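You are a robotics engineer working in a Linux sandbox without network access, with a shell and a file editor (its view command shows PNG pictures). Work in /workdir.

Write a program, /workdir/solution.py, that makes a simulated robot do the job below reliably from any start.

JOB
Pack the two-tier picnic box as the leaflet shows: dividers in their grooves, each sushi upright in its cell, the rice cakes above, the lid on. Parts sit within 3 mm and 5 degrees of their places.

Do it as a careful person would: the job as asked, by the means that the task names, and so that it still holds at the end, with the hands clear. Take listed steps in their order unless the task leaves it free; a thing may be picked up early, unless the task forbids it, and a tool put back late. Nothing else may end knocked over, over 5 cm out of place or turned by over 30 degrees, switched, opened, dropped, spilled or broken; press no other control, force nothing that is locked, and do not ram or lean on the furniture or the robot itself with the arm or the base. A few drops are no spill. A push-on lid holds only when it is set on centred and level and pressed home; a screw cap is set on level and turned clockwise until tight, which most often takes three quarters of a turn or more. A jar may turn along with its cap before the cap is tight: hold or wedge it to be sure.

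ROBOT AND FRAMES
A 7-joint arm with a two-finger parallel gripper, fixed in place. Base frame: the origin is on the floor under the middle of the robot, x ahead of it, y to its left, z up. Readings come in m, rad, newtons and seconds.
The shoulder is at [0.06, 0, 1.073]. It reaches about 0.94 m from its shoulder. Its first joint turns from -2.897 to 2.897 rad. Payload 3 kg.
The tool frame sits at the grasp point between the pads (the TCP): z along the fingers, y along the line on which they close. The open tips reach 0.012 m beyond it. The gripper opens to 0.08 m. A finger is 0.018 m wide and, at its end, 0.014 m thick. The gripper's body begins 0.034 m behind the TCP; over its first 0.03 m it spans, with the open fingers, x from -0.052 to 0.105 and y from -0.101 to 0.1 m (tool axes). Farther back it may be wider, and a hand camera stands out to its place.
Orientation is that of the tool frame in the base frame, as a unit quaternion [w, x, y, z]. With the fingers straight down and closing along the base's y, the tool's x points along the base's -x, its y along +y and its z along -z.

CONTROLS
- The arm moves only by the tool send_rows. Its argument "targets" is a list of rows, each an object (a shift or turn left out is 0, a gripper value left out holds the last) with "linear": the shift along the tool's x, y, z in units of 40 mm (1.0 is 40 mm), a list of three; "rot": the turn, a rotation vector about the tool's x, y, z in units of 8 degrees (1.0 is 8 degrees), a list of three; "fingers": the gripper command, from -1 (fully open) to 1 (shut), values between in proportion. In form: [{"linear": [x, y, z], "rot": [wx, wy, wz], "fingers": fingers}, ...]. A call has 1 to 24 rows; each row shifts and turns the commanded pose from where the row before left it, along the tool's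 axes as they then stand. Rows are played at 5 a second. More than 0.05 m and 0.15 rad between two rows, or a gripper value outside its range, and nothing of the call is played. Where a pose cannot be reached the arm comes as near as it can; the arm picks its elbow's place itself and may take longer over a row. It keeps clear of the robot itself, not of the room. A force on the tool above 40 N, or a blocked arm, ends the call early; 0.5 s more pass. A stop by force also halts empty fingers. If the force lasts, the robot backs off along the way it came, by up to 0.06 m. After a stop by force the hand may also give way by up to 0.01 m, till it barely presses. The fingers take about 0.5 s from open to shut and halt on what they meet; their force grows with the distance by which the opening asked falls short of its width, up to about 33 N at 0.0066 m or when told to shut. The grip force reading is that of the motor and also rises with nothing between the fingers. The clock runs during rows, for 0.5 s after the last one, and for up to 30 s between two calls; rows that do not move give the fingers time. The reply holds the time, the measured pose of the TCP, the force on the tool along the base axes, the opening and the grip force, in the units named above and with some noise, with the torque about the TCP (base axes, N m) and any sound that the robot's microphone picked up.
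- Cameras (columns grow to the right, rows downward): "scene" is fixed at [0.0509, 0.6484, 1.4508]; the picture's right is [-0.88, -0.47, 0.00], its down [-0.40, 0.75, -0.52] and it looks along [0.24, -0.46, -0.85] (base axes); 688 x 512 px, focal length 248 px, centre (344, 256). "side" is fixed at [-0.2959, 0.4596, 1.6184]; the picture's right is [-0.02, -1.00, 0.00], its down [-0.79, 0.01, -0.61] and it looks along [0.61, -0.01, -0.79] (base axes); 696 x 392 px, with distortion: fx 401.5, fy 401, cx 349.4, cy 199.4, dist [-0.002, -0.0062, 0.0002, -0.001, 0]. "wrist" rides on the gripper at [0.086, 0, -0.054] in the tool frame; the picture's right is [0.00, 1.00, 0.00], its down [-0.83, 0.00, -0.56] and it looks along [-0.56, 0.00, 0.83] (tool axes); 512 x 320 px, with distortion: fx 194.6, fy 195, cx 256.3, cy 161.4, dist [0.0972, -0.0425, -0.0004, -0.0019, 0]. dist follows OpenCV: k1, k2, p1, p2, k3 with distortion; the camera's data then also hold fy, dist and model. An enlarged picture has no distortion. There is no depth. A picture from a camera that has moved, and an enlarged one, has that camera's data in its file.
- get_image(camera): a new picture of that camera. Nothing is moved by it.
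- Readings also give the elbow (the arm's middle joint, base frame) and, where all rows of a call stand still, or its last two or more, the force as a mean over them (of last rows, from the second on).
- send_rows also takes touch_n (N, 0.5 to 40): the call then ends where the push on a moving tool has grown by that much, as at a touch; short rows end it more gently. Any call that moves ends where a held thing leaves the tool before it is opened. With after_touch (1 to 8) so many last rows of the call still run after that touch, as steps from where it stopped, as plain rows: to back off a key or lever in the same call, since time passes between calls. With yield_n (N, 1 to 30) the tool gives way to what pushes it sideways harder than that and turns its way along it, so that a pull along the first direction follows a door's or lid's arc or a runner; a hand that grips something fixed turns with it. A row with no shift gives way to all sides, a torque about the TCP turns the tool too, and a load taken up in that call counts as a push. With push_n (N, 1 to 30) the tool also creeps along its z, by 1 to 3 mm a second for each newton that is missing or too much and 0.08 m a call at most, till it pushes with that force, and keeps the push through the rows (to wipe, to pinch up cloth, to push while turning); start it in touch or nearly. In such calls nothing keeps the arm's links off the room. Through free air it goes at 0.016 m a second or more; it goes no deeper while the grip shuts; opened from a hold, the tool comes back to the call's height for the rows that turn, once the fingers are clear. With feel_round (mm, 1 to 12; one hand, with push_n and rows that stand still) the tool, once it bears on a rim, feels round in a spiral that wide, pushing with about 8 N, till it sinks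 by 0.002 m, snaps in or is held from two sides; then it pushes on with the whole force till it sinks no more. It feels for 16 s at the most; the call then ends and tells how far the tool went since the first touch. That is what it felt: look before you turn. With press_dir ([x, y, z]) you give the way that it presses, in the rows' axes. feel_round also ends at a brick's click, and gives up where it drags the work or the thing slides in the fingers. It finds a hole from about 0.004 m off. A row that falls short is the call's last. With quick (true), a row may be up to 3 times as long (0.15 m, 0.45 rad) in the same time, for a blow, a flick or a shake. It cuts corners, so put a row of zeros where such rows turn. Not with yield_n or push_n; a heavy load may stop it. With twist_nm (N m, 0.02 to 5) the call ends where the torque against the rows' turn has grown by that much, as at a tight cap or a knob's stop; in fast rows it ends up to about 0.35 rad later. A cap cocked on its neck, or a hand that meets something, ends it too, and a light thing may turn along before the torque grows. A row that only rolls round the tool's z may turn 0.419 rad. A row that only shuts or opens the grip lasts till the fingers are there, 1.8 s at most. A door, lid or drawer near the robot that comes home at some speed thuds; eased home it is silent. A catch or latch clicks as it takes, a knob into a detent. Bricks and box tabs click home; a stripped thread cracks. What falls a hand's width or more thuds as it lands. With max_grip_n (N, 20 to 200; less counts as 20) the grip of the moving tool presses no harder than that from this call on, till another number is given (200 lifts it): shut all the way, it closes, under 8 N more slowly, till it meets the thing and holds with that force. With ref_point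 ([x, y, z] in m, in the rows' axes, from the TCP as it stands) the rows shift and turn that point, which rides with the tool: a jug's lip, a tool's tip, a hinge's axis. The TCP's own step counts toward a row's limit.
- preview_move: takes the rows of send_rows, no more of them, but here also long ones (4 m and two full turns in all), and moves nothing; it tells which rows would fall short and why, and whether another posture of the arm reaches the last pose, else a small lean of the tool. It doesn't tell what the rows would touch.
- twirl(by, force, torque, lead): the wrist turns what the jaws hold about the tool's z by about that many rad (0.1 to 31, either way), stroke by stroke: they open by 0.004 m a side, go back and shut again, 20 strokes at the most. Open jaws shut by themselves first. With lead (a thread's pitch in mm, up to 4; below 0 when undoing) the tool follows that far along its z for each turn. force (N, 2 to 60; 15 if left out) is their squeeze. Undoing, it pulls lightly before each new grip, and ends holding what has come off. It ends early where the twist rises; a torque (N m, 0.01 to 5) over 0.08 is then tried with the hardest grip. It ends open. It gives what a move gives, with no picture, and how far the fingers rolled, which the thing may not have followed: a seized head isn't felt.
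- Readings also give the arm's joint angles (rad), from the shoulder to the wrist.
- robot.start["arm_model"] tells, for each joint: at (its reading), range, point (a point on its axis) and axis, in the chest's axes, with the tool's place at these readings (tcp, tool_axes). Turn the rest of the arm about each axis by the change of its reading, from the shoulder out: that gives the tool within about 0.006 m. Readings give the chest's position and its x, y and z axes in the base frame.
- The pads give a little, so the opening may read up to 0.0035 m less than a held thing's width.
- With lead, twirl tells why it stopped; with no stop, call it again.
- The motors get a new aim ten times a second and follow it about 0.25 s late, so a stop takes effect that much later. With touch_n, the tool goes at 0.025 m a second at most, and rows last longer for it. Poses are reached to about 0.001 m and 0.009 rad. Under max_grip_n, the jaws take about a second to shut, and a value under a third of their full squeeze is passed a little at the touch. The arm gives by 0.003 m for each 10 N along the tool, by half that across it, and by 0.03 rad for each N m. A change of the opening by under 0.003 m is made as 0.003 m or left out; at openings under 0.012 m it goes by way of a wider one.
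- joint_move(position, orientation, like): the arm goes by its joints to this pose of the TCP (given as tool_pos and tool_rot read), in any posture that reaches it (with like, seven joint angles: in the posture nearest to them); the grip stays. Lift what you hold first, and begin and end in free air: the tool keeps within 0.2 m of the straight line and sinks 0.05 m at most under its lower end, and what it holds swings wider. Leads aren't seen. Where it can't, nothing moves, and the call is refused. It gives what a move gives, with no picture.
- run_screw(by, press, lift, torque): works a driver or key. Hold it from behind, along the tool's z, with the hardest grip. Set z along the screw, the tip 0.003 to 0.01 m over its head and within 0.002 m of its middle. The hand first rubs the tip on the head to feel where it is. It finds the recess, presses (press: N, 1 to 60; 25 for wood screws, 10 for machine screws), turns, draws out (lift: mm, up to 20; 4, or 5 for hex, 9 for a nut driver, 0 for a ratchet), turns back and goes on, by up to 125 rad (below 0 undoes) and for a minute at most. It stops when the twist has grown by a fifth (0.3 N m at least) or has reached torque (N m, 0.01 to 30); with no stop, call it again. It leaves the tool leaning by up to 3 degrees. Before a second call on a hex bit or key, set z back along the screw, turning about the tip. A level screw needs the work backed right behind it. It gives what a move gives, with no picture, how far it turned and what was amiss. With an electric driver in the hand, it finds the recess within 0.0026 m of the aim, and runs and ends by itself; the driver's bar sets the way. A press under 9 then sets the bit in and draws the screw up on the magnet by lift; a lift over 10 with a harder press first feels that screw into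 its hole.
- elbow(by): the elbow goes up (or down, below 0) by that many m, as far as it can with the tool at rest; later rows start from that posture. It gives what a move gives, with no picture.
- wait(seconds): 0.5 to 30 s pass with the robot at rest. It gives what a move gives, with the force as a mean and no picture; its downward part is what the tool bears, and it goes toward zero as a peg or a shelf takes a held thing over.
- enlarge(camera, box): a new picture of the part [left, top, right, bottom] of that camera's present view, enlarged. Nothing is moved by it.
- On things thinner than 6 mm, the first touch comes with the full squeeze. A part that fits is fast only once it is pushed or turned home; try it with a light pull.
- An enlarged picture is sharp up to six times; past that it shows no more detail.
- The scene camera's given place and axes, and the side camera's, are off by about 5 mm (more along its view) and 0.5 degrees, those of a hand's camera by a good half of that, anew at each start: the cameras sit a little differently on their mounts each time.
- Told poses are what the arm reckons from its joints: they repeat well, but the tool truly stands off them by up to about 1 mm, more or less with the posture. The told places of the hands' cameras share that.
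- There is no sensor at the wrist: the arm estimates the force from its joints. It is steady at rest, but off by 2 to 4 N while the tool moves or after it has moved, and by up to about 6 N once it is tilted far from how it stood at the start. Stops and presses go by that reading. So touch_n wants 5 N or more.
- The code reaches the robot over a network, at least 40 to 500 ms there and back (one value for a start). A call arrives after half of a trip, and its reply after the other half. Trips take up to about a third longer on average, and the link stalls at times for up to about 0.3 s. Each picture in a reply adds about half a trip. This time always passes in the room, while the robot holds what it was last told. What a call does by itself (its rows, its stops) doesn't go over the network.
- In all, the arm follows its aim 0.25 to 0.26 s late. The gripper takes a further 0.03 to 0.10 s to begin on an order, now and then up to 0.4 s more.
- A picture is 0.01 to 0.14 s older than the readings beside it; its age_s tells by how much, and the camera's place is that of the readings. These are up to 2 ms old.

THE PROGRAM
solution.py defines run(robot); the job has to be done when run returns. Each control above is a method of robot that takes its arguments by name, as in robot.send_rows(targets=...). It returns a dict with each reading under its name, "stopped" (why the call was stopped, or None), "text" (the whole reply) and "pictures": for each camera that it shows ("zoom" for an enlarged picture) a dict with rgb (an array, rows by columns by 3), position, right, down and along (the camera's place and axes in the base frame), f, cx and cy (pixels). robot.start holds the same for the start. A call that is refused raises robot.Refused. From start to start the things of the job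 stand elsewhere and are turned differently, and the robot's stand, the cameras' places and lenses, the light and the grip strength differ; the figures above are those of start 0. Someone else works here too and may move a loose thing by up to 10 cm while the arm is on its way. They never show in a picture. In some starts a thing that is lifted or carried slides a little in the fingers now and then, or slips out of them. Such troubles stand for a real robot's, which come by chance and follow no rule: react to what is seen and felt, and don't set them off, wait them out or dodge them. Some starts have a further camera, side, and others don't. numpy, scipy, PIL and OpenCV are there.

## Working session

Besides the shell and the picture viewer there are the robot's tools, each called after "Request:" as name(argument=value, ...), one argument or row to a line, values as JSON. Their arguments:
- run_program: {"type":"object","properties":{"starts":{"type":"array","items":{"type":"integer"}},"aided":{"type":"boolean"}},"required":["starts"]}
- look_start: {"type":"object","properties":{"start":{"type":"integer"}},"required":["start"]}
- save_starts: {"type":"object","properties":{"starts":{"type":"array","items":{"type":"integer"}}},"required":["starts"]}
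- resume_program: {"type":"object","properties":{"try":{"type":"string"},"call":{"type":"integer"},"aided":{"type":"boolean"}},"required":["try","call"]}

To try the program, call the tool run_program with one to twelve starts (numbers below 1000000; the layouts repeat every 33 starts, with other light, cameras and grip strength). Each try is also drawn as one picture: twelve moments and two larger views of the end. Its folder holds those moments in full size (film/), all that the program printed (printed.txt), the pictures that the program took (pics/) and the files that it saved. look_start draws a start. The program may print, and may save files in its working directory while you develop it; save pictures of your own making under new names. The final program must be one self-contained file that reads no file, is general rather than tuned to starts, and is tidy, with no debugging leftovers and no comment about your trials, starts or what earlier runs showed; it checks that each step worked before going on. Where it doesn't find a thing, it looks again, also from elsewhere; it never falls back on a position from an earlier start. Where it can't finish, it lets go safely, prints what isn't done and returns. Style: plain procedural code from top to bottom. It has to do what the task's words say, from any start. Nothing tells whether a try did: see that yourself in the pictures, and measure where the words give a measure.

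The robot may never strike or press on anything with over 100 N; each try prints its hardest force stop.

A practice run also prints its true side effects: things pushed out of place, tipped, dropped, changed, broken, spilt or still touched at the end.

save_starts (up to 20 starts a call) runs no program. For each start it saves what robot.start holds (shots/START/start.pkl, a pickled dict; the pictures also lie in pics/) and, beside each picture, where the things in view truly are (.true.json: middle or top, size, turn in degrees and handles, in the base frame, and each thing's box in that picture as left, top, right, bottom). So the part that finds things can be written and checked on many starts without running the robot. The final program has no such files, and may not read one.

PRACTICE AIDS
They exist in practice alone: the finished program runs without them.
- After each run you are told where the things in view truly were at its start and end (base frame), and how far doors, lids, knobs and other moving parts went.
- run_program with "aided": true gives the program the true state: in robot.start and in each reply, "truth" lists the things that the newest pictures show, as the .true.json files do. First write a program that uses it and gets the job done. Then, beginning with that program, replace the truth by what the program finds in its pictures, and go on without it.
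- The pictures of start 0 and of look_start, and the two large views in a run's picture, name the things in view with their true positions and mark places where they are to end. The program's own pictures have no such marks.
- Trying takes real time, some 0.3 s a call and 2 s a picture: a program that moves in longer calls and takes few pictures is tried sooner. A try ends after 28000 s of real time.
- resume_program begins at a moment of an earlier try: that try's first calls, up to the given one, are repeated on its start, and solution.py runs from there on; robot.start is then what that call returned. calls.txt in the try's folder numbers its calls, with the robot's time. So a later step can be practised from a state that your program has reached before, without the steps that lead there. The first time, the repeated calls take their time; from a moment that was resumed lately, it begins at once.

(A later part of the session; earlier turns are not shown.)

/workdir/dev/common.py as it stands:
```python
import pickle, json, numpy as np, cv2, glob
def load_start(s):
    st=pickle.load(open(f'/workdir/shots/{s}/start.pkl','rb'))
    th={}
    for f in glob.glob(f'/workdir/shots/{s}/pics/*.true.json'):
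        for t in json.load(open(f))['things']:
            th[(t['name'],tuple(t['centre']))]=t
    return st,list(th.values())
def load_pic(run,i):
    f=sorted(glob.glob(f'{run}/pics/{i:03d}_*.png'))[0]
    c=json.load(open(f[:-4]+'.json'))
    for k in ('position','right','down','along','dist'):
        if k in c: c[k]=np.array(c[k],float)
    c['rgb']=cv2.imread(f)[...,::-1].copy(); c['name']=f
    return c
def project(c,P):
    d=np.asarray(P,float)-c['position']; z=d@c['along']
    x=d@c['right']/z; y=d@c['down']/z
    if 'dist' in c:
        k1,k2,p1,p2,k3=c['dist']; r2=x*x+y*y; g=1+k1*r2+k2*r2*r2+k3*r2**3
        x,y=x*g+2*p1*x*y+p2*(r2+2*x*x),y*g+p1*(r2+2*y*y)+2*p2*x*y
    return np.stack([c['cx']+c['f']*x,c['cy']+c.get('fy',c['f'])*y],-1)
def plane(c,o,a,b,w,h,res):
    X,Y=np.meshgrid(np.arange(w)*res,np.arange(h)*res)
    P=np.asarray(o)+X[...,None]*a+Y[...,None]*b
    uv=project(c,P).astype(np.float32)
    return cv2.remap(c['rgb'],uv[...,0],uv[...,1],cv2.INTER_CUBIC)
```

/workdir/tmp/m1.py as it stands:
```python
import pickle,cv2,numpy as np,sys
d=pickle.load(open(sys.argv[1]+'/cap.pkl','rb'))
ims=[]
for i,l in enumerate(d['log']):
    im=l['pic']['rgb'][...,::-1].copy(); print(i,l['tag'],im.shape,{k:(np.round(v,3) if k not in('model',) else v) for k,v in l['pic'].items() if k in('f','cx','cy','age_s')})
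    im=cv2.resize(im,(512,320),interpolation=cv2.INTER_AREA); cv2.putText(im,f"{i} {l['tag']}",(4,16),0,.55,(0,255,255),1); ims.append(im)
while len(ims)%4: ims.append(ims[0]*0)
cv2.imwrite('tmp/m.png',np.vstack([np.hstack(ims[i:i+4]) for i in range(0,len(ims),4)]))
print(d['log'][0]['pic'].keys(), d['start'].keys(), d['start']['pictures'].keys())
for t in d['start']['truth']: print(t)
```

View /workdir/tmp/m.png

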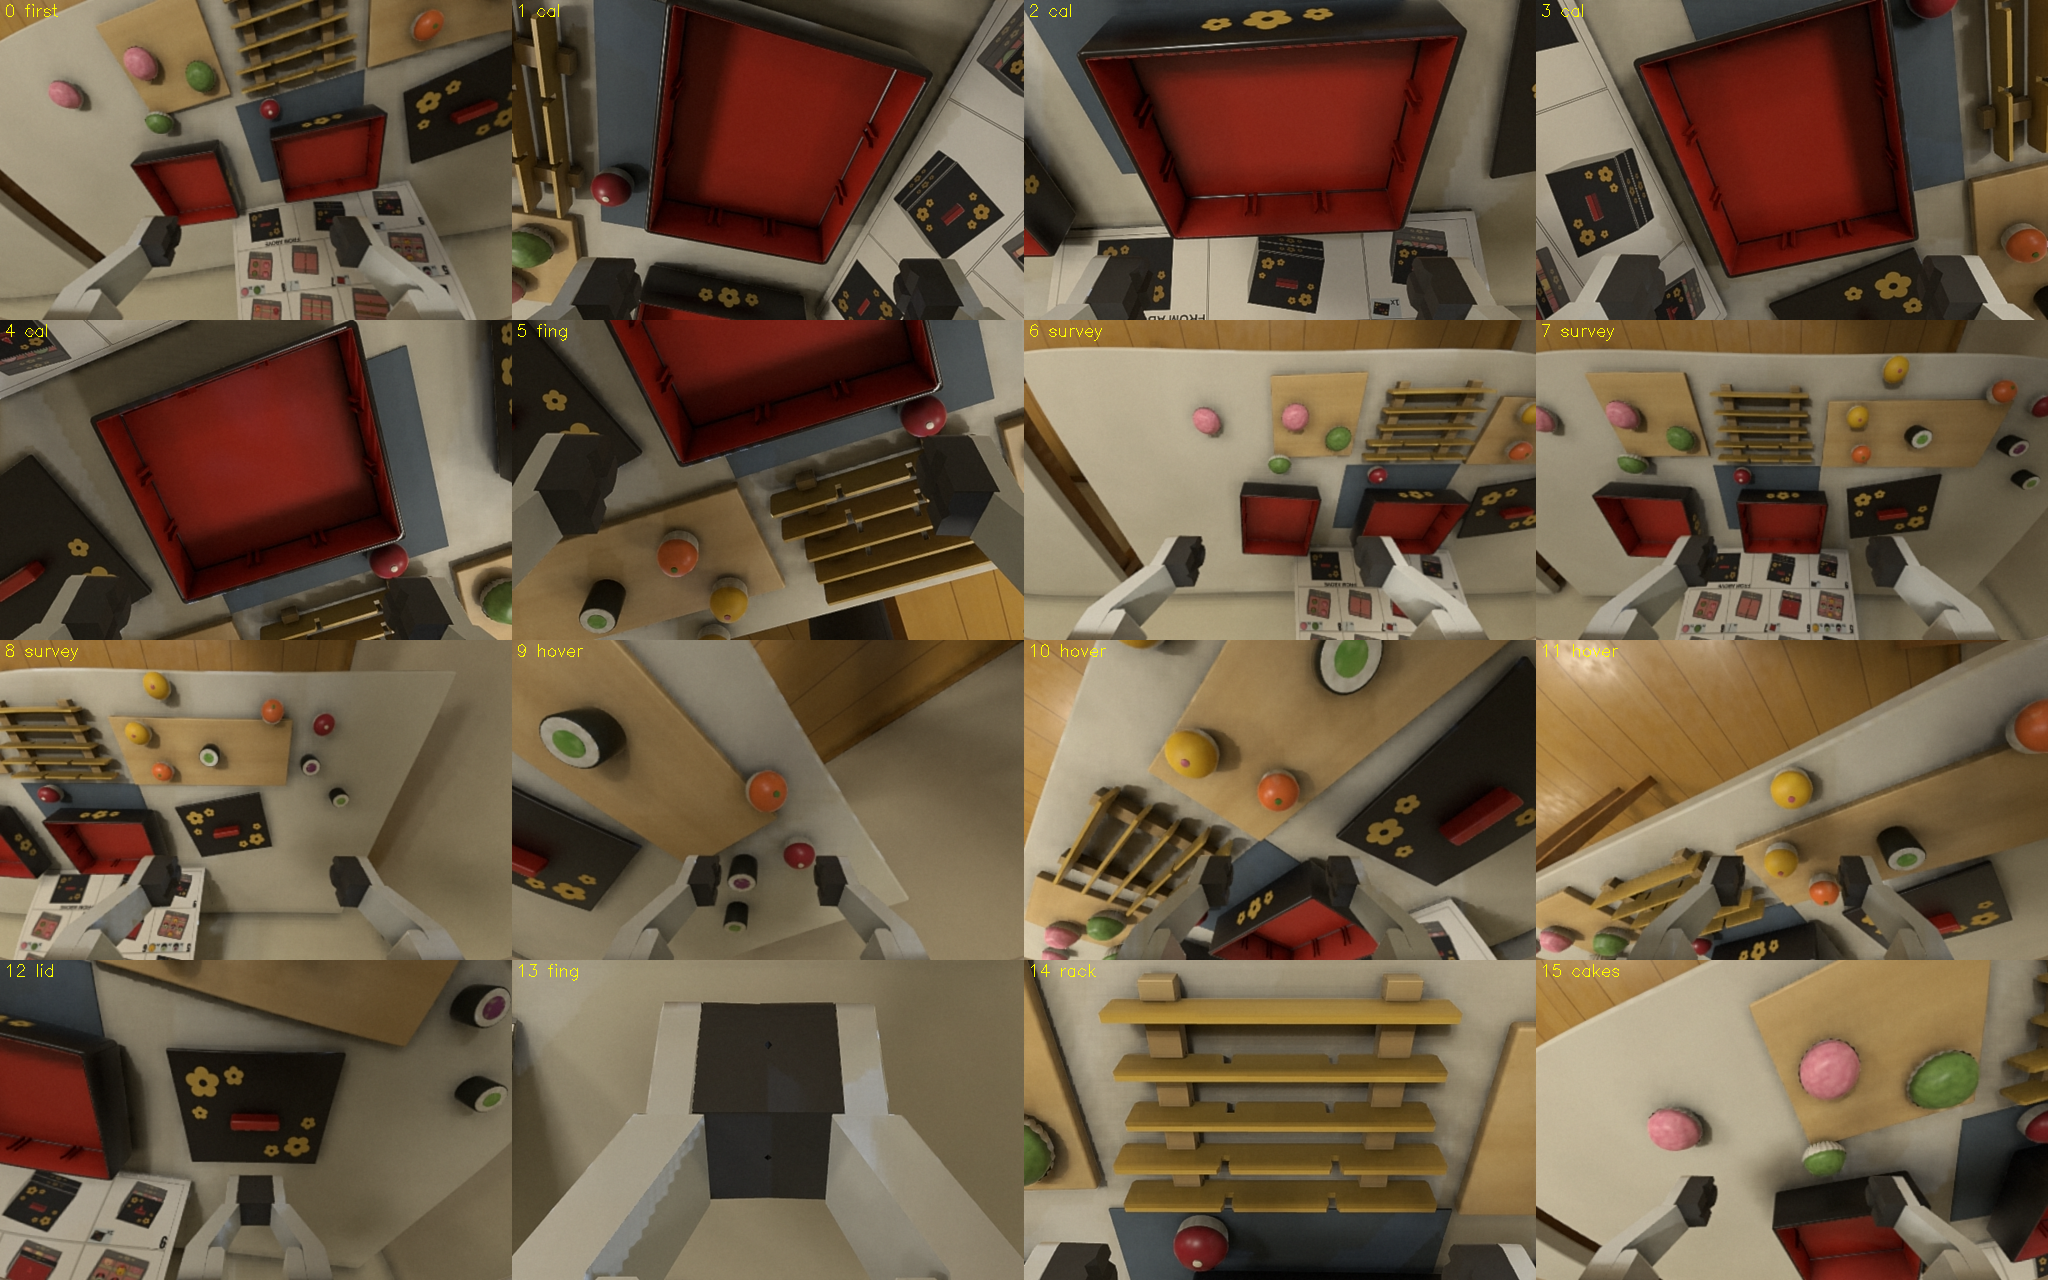

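```bash
cd /workdir && python3 tmp/m1.py runs/007_start7 >/dev/null; cp tmp/m.png tmp/m7.png; python3 tmp/m1.py runs/007_start12 > /dev/null
```

```text
(no output)
```

View /workdir/tmp/m7.png

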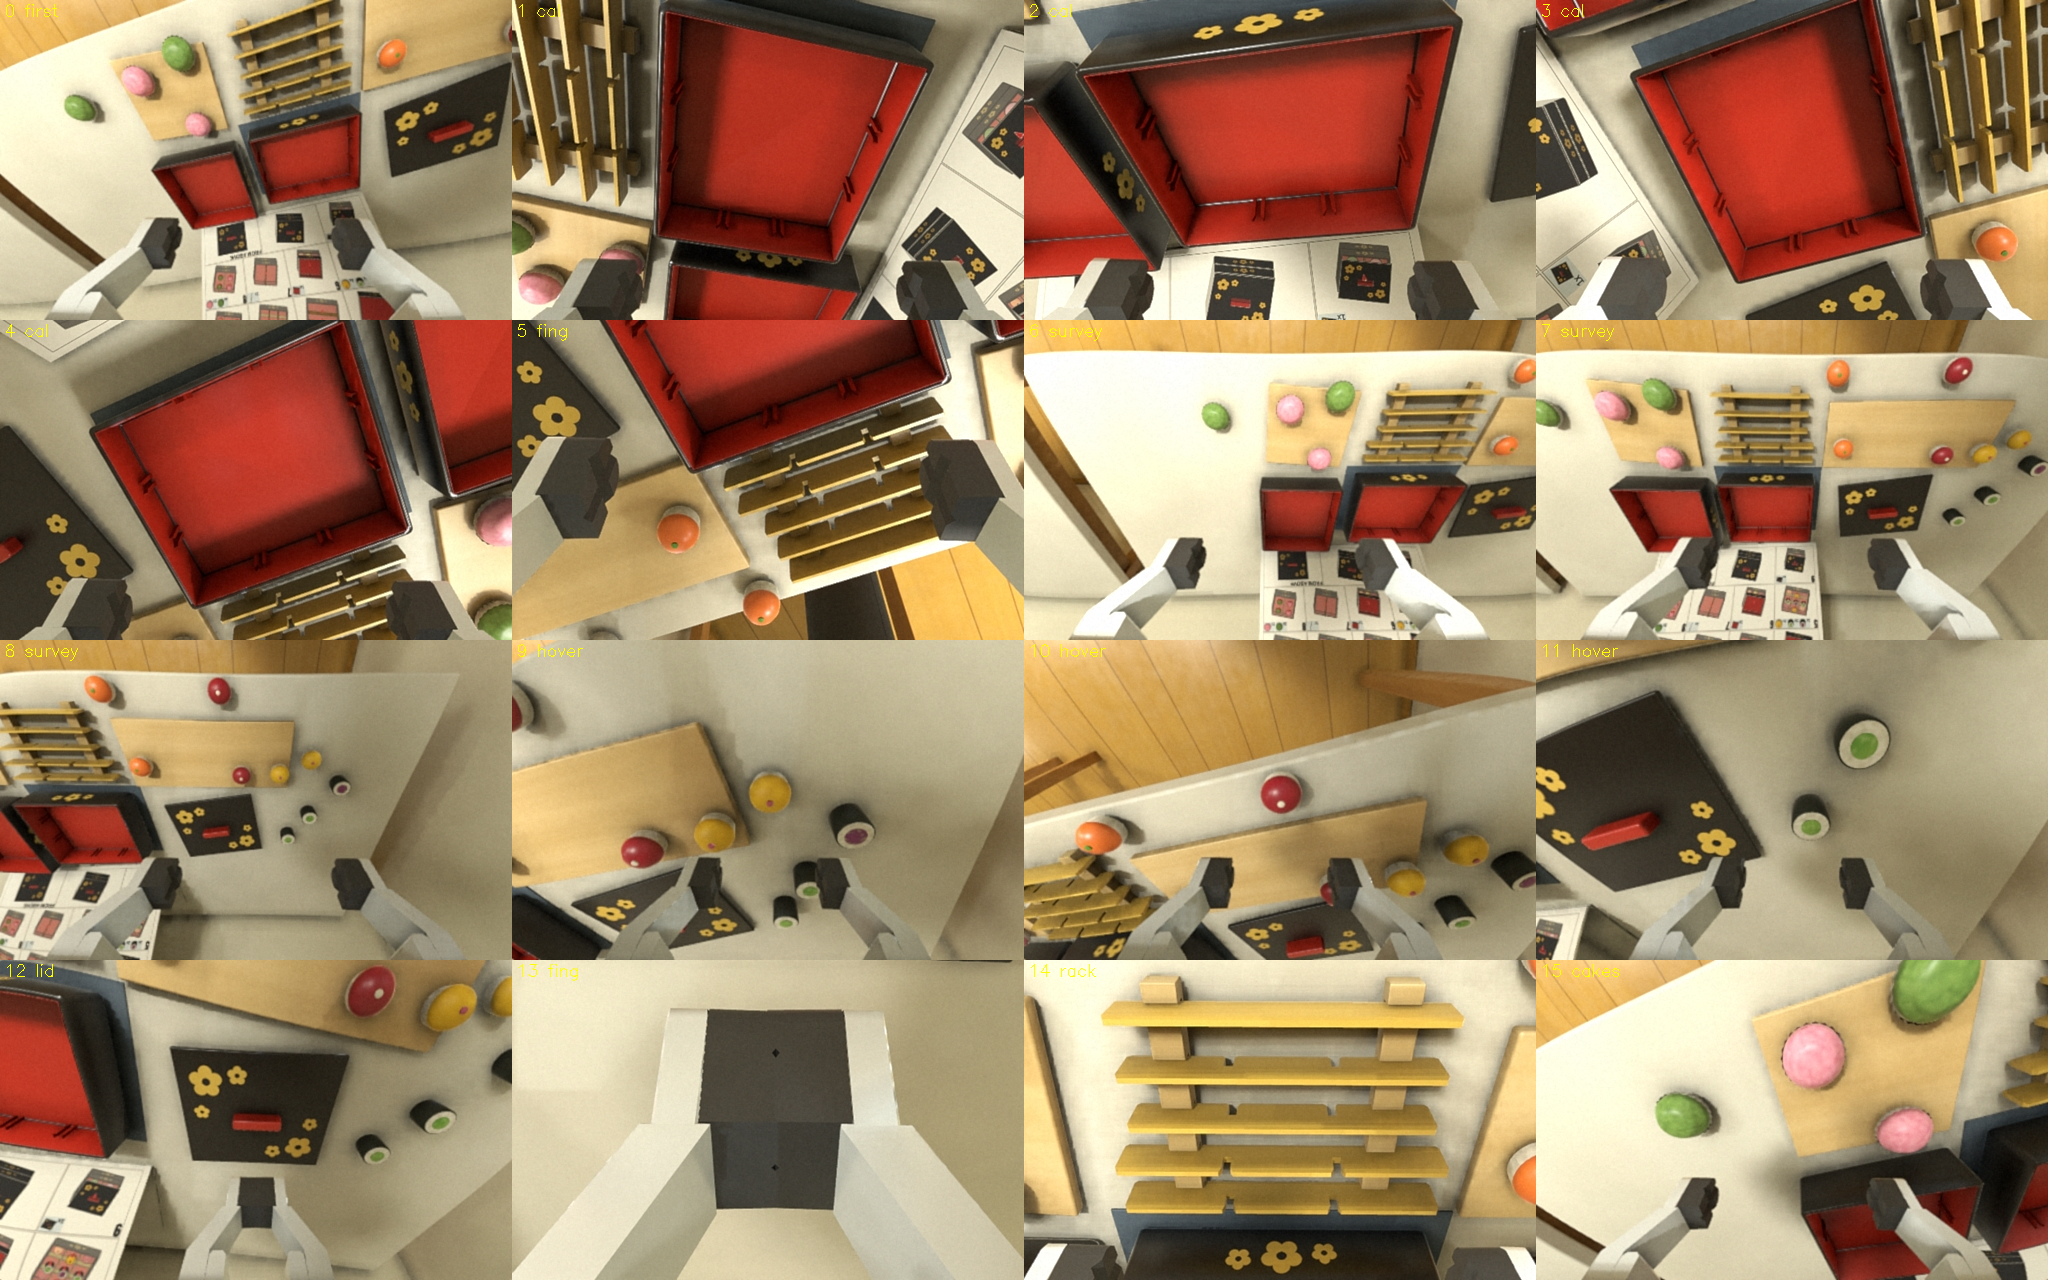

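View /workdir/tmp/m.png

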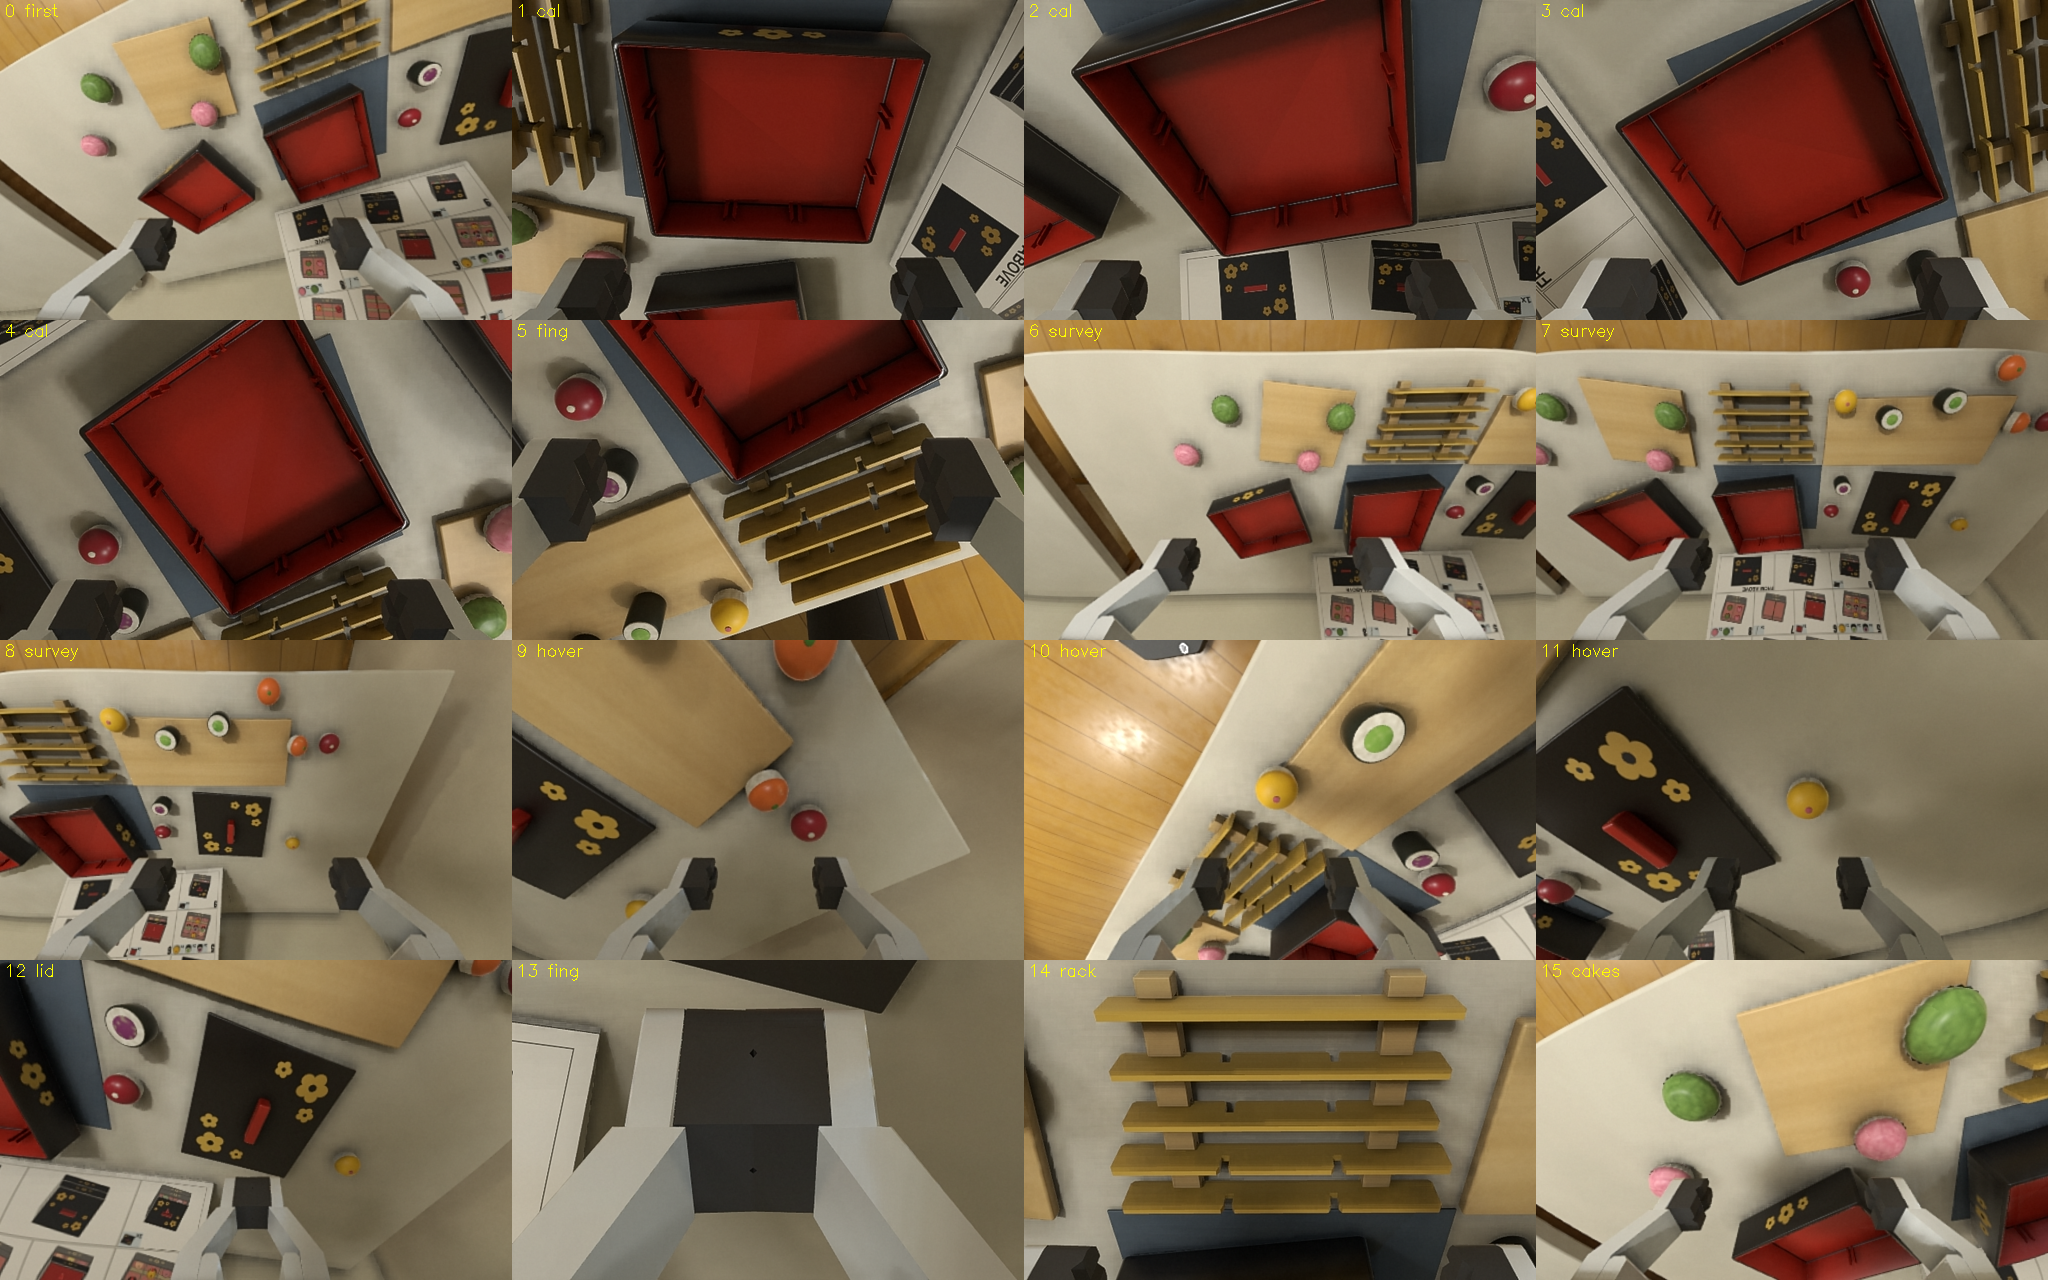

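```bash
cd /workdir
cat > tmp/wb.py <<'E'
import sys; sys.path.insert(0,'dev')
from common import *
for s in range(20):
    st,th=load_start(s); out=[]
    for n,p in st['pictures'].items():
        a=p['rgb'].reshape(-1,3).astype(float); mx=a.max(1); mn=a.min(1)
        k=(mx>60)&(mx<245)&((mx-mn)<0.36*mx); m=np.median(a[k]/a[k].mean(1,keepdims=True),0)
        out.append(f"{n} {np.round(m,2)} {np.median(a[k].mean(1)):.0f} {k.mean():.2f}")
    print(s,' | '.join(out), np.round(st['chest position'],3), np.round(st['tool_pos'],2))
E
python3 tmp/wb.py; cat start0/pics/000_wrist.json; echo; python3 - <<'E'
import pickle
d=pickle.load(open('/workdir/runs/007_start2/cap.pkl','rb'))
l=d['log'][1]; print({k:v for k,v in l['pic'].items() if k!='rgb'}); print(l['tool'])
print(d['start']['text'])
E
```

```text
0 scene [1.11 1.03 0.86] 129 0.59 | wrist [1.12 1.03 0.85] 134 0.44 | side [1.14 1.04 0.82] 105 0.57 [0.    0.    1.073] [0.53 0.06 1.06]
1 scene [1.13 1.04 0.83] 135 0.63 | wrist [1.17 1.02 0.81] 114 0.54 | side [1.14 1.03 0.83] 144 0.66 [-0.    -0.     1.073] [0.17 0.49 1.02]
2 scene [1.14 1.05 0.81] 118 0.60 | wrist [1.11 1.03 0.85] 131 0.32 | side [1.08 1.02 0.9 ] 116 0.60 [-0.    -0.     1.073] [0.4  0.09 1.06]
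3 scene [1.14 1.03 0.83] 118 0.58 | wrist [1.07 1.04 0.89] 141 0.39 | side [1.14 1.05 0.81] 124 0.57 [0.    0.    1.073] [ 0.45 -0.02  1.09]
4 scene [1.15 1.03 0.81] 138 0.66 | wrist [1.12 1.03 0.84] 110 0.56 | side [1.15 1.02 0.82] 139 0.67 [0.    0.    1.073] [0.09 0.47 1.09]
5 scene [1.12 1.04 0.84] 117 0.65 | wrist [1.09 1.03 0.88] 138 0.53 | side [1.12 1.04 0.84] 141 0.73 [ 0.    -0.     1.073] [0.43 0.22 1.05]
6 scene [1.12 1.03 0.85] 151 0.77 | wrist [1.11 1.02 0.86] 173 0.36 | side [1.13 1.02 0.85] 174 0.67 [0.    0.    1.073] [0.44 0.21 1.08]
7 scene [1.12 1.05 0.83] 165 0.75 | wrist [1.09 1.04 0.88] 176 0.32 | side [1.11 1.05 0.84] 170 0.56 [ 0.    -0.     1.073] [0.46 0.21 1.02]
8 scene [1.14 1.03 0.84] 171 0.72 | wrist [1.12 1.02 0.85] 169 0.38 | side [1.13 1.02 0.84] 177 0.62 [ 0.    -0.     1.073] [0.08 0.42 1.03]
9 scene [1.13 1.03 0.84] 148 0.64 | wrist [1.1  1.03 0.87] 150 0.46 | side [1.1  1.04 0.86] 157 0.70 [0.    0.    1.073] [0.43 0.19 1.02]
10 scene [1.15 1.02 0.82] 117 0.54 | wrist [1.14 1.03 0.84] 114 0.52 | side [1.17 1.01 0.82] 153 0.56 [-0.    -0.     1.073] [0.15 0.46 1.09]
11 scene [1.07 1.03 0.9 ] 169 0.70 | wrist [1.04 1.03 0.92] 144 0.49 | side [1.11 1.02 0.87] 163 0.72 [-0.     0.     1.073] [0.17 0.41 1.08]
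12 scene [1.16 1.02 0.82] 141 0.52 | wrist [1.11 1.04 0.85] 115 0.44 | side [1.07 1.05 0.87] 139 0.73 [ 0.    -0.     1.073] [0.14 0.37 1.01]
13 scene [1.15 1.02 0.83] 164 0.64 | wrist [1.13 1.04 0.83] 145 0.50 | side [1.12 1.03 0.84] 161 0.69 [0.    0.    1.073] [0.17 0.36 1.02]
14 scene [1.1  1.02 0.88] 152 0.59 | wrist [1.1  1.02 0.88] 129 0.46 | side [1.12 1.02 0.86] 149 0.70 [0.    0.    1.073] [0.07 0.49 1.05]
15 scene [1.19 1.01 0.8 ] 115 0.51 | wrist [1.15 1.02 0.83] 137 0.59 | side [1.12 1.02 0.86] 145 0.67 [ 0.    -0.     1.073] [0.35 0.44 1.09]
16 scene [1.11 1.04 0.85] 102 0.66 | wrist [1.05 1.05 0.9 ] 108 0.52 | side [1.11 1.04 0.84] 149 0.71 [ 0.    -0.     1.073] [0.32 0.43 1.01]
17 scene [1.09 1.02 0.88] 143 0.54 | wrist [1.09 1.03 0.88] 137 0.38 | side [1.13 1.03 0.84] 149 0.71 [-0.     0.     1.073] [ 0.37 -0.19  1.01]
18 scene [1.12 1.04 0.84] 121 0.66 | wrist [1.14 1.03 0.83] 127 0.41 | side [1.14 1.03 0.82] 134 0.65 [-0.    -0.     1.073] [0.07 0.39 1.06]
19 scene [1.16 1.03 0.82] 157 0.72 | wrist [1.11 1.03 0.86] 141 0.44 | side [1.15 1.02 0.83] 157 0.63 [0.    0.    1.073] [0.11 0.44 0.99]
{"position": [0.4406, 0.0559, 1.1168], "right": [-0.0001, 1.0, 0.0001], "down": [0.828, 0.0001, 0.5606], "along": [0.5606, 0.0001, -0.828], "f": 194.6, "cx": 256.3, "cy": 161.4, "fy": 195.0, "dist": [0.0972, -0.0425, -0.0004, -0.0019, 0], "model": "radial", "age_s": 0.084}
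{'position': array([0.5435, 0.5688, 0.9945]), 'right': array([0.5155, 0.857 , 0.0014]), 'down': array([ 0.7056, -0.4254,  0.5666]), 'along': array([ 0.4862, -0.2911, -0.824 ]), 'f': 338.5, 'cx': 256.1, 'cy': 165.3, 'age_s': 0.03}
[[-8.57488794e-01  5.14463894e-01  6.31424303e-03  6.17900000e-01]
 [ 5.14475887e-01  8.57504785e-01  3.25806145e-04  5.23300000e-01]
 [-5.24687811e-03  3.52790090e-03 -9.99980012e-01  9.40800000e-01]
 [ 0.00000000e+00  0.00000000e+00  0.00000000e+00  1.00000000e+00]]
time_s: 0.0
tool_pos: [0.4007, 0.0885, 1.0593]
tool_rot: [-0.001, 0.0, 1.0, 0.0]
ft_force: [0.0, 0.0, 0.0]
torque: [0.0, 0.0, 0.0]
opening: 0.0799
gripper_force: 0.1
joint angles: [0.244, -0.606, 0.009, 2.681, 0.005, 1.068, 0.25]
elbow: [-0.0489, -0.0261, 1.3801]
chest position: [-0.0, -0.0001, 1.0731]
chest axes: [[1.0, 0.0, 0.0], [0.0, 1.0, 0.0], [0.0, 0.0, 1.0]]
```

```bash
cd /workdir && cat > tmp/cs.py <<'E'
import sys; sys.path.insert(0,'dev')
import pickle, numpy as np, cv2
from common import project
import collections
S=collections.defaultdict(list)
for s in (2,7,12):
    d=pickle.load(open(f'runs/007_start{s}/cap.pkl','rb')); T=d['start']['truth']
    a=d['log'][0]['pic']['rgb'].reshape(-1,3).astype(float); mx=a.max(1); mn=a.min(1)
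    k=(mx>60)&(mx<245)&((mx-mn)<0.36*mx); m=np.median(a[k]/a[k].mean(1,keepdims=True),0); lev=np.median(a[k].mean(1))
    print(s,m,lev)
    ims=[]
    for i in (7,9,10,14,15):
        p=d['log'][i]['pic']; rgb=cv2.GaussianBlur((p['rgb']/m/lev).astype(np.float32),(0,0),0.7); h=cv2.cvtColor(rgb,cv2.COLOR_RGB2HSV)
        H=(h[...,0]+60)%360-60
        hv=cv2.applyColorMap(np.clip((H+30)/120*255,0,255).astype(np.uint8),cv2.COLORMAP_TURBO); hv[h[...,1]<0.2]=0
        sv=cv2.applyColorMap(np.clip(h[...,1]*255,0,255).astype(np.uint8),cv2.COLORMAP_TURBO)
        ims.append(np.hstack([np.clip(rgb[...,::-1]*150,0,255).astype(np.uint8),hv,sv]))
    bar=cv2.applyColorMap(np.tile(np.linspace(0,255,1536).astype(np.uint8),(20,1)),cv2.COLORMAP_TURBO)
    for j in range(11): cv2.putText(bar,f'{j/10:.1f}/{-30+12*j}',(int(j*150),14),0,.45,(255,255,255),1)
    cv2.imwrite(f'tmp/c{s}.png',np.vstack([ims[0],ims[2],ims[3],ims[4],bar]))
E
python3 tmp/cs.py
```

```text
2 [1.10884354 1.03246753 0.8583815 ] 129.0
7 [1.09090909 1.03829161 0.87150838] 167.33333333333334
12 [1.08088235 1.02762431 0.89130435] 155.0
```

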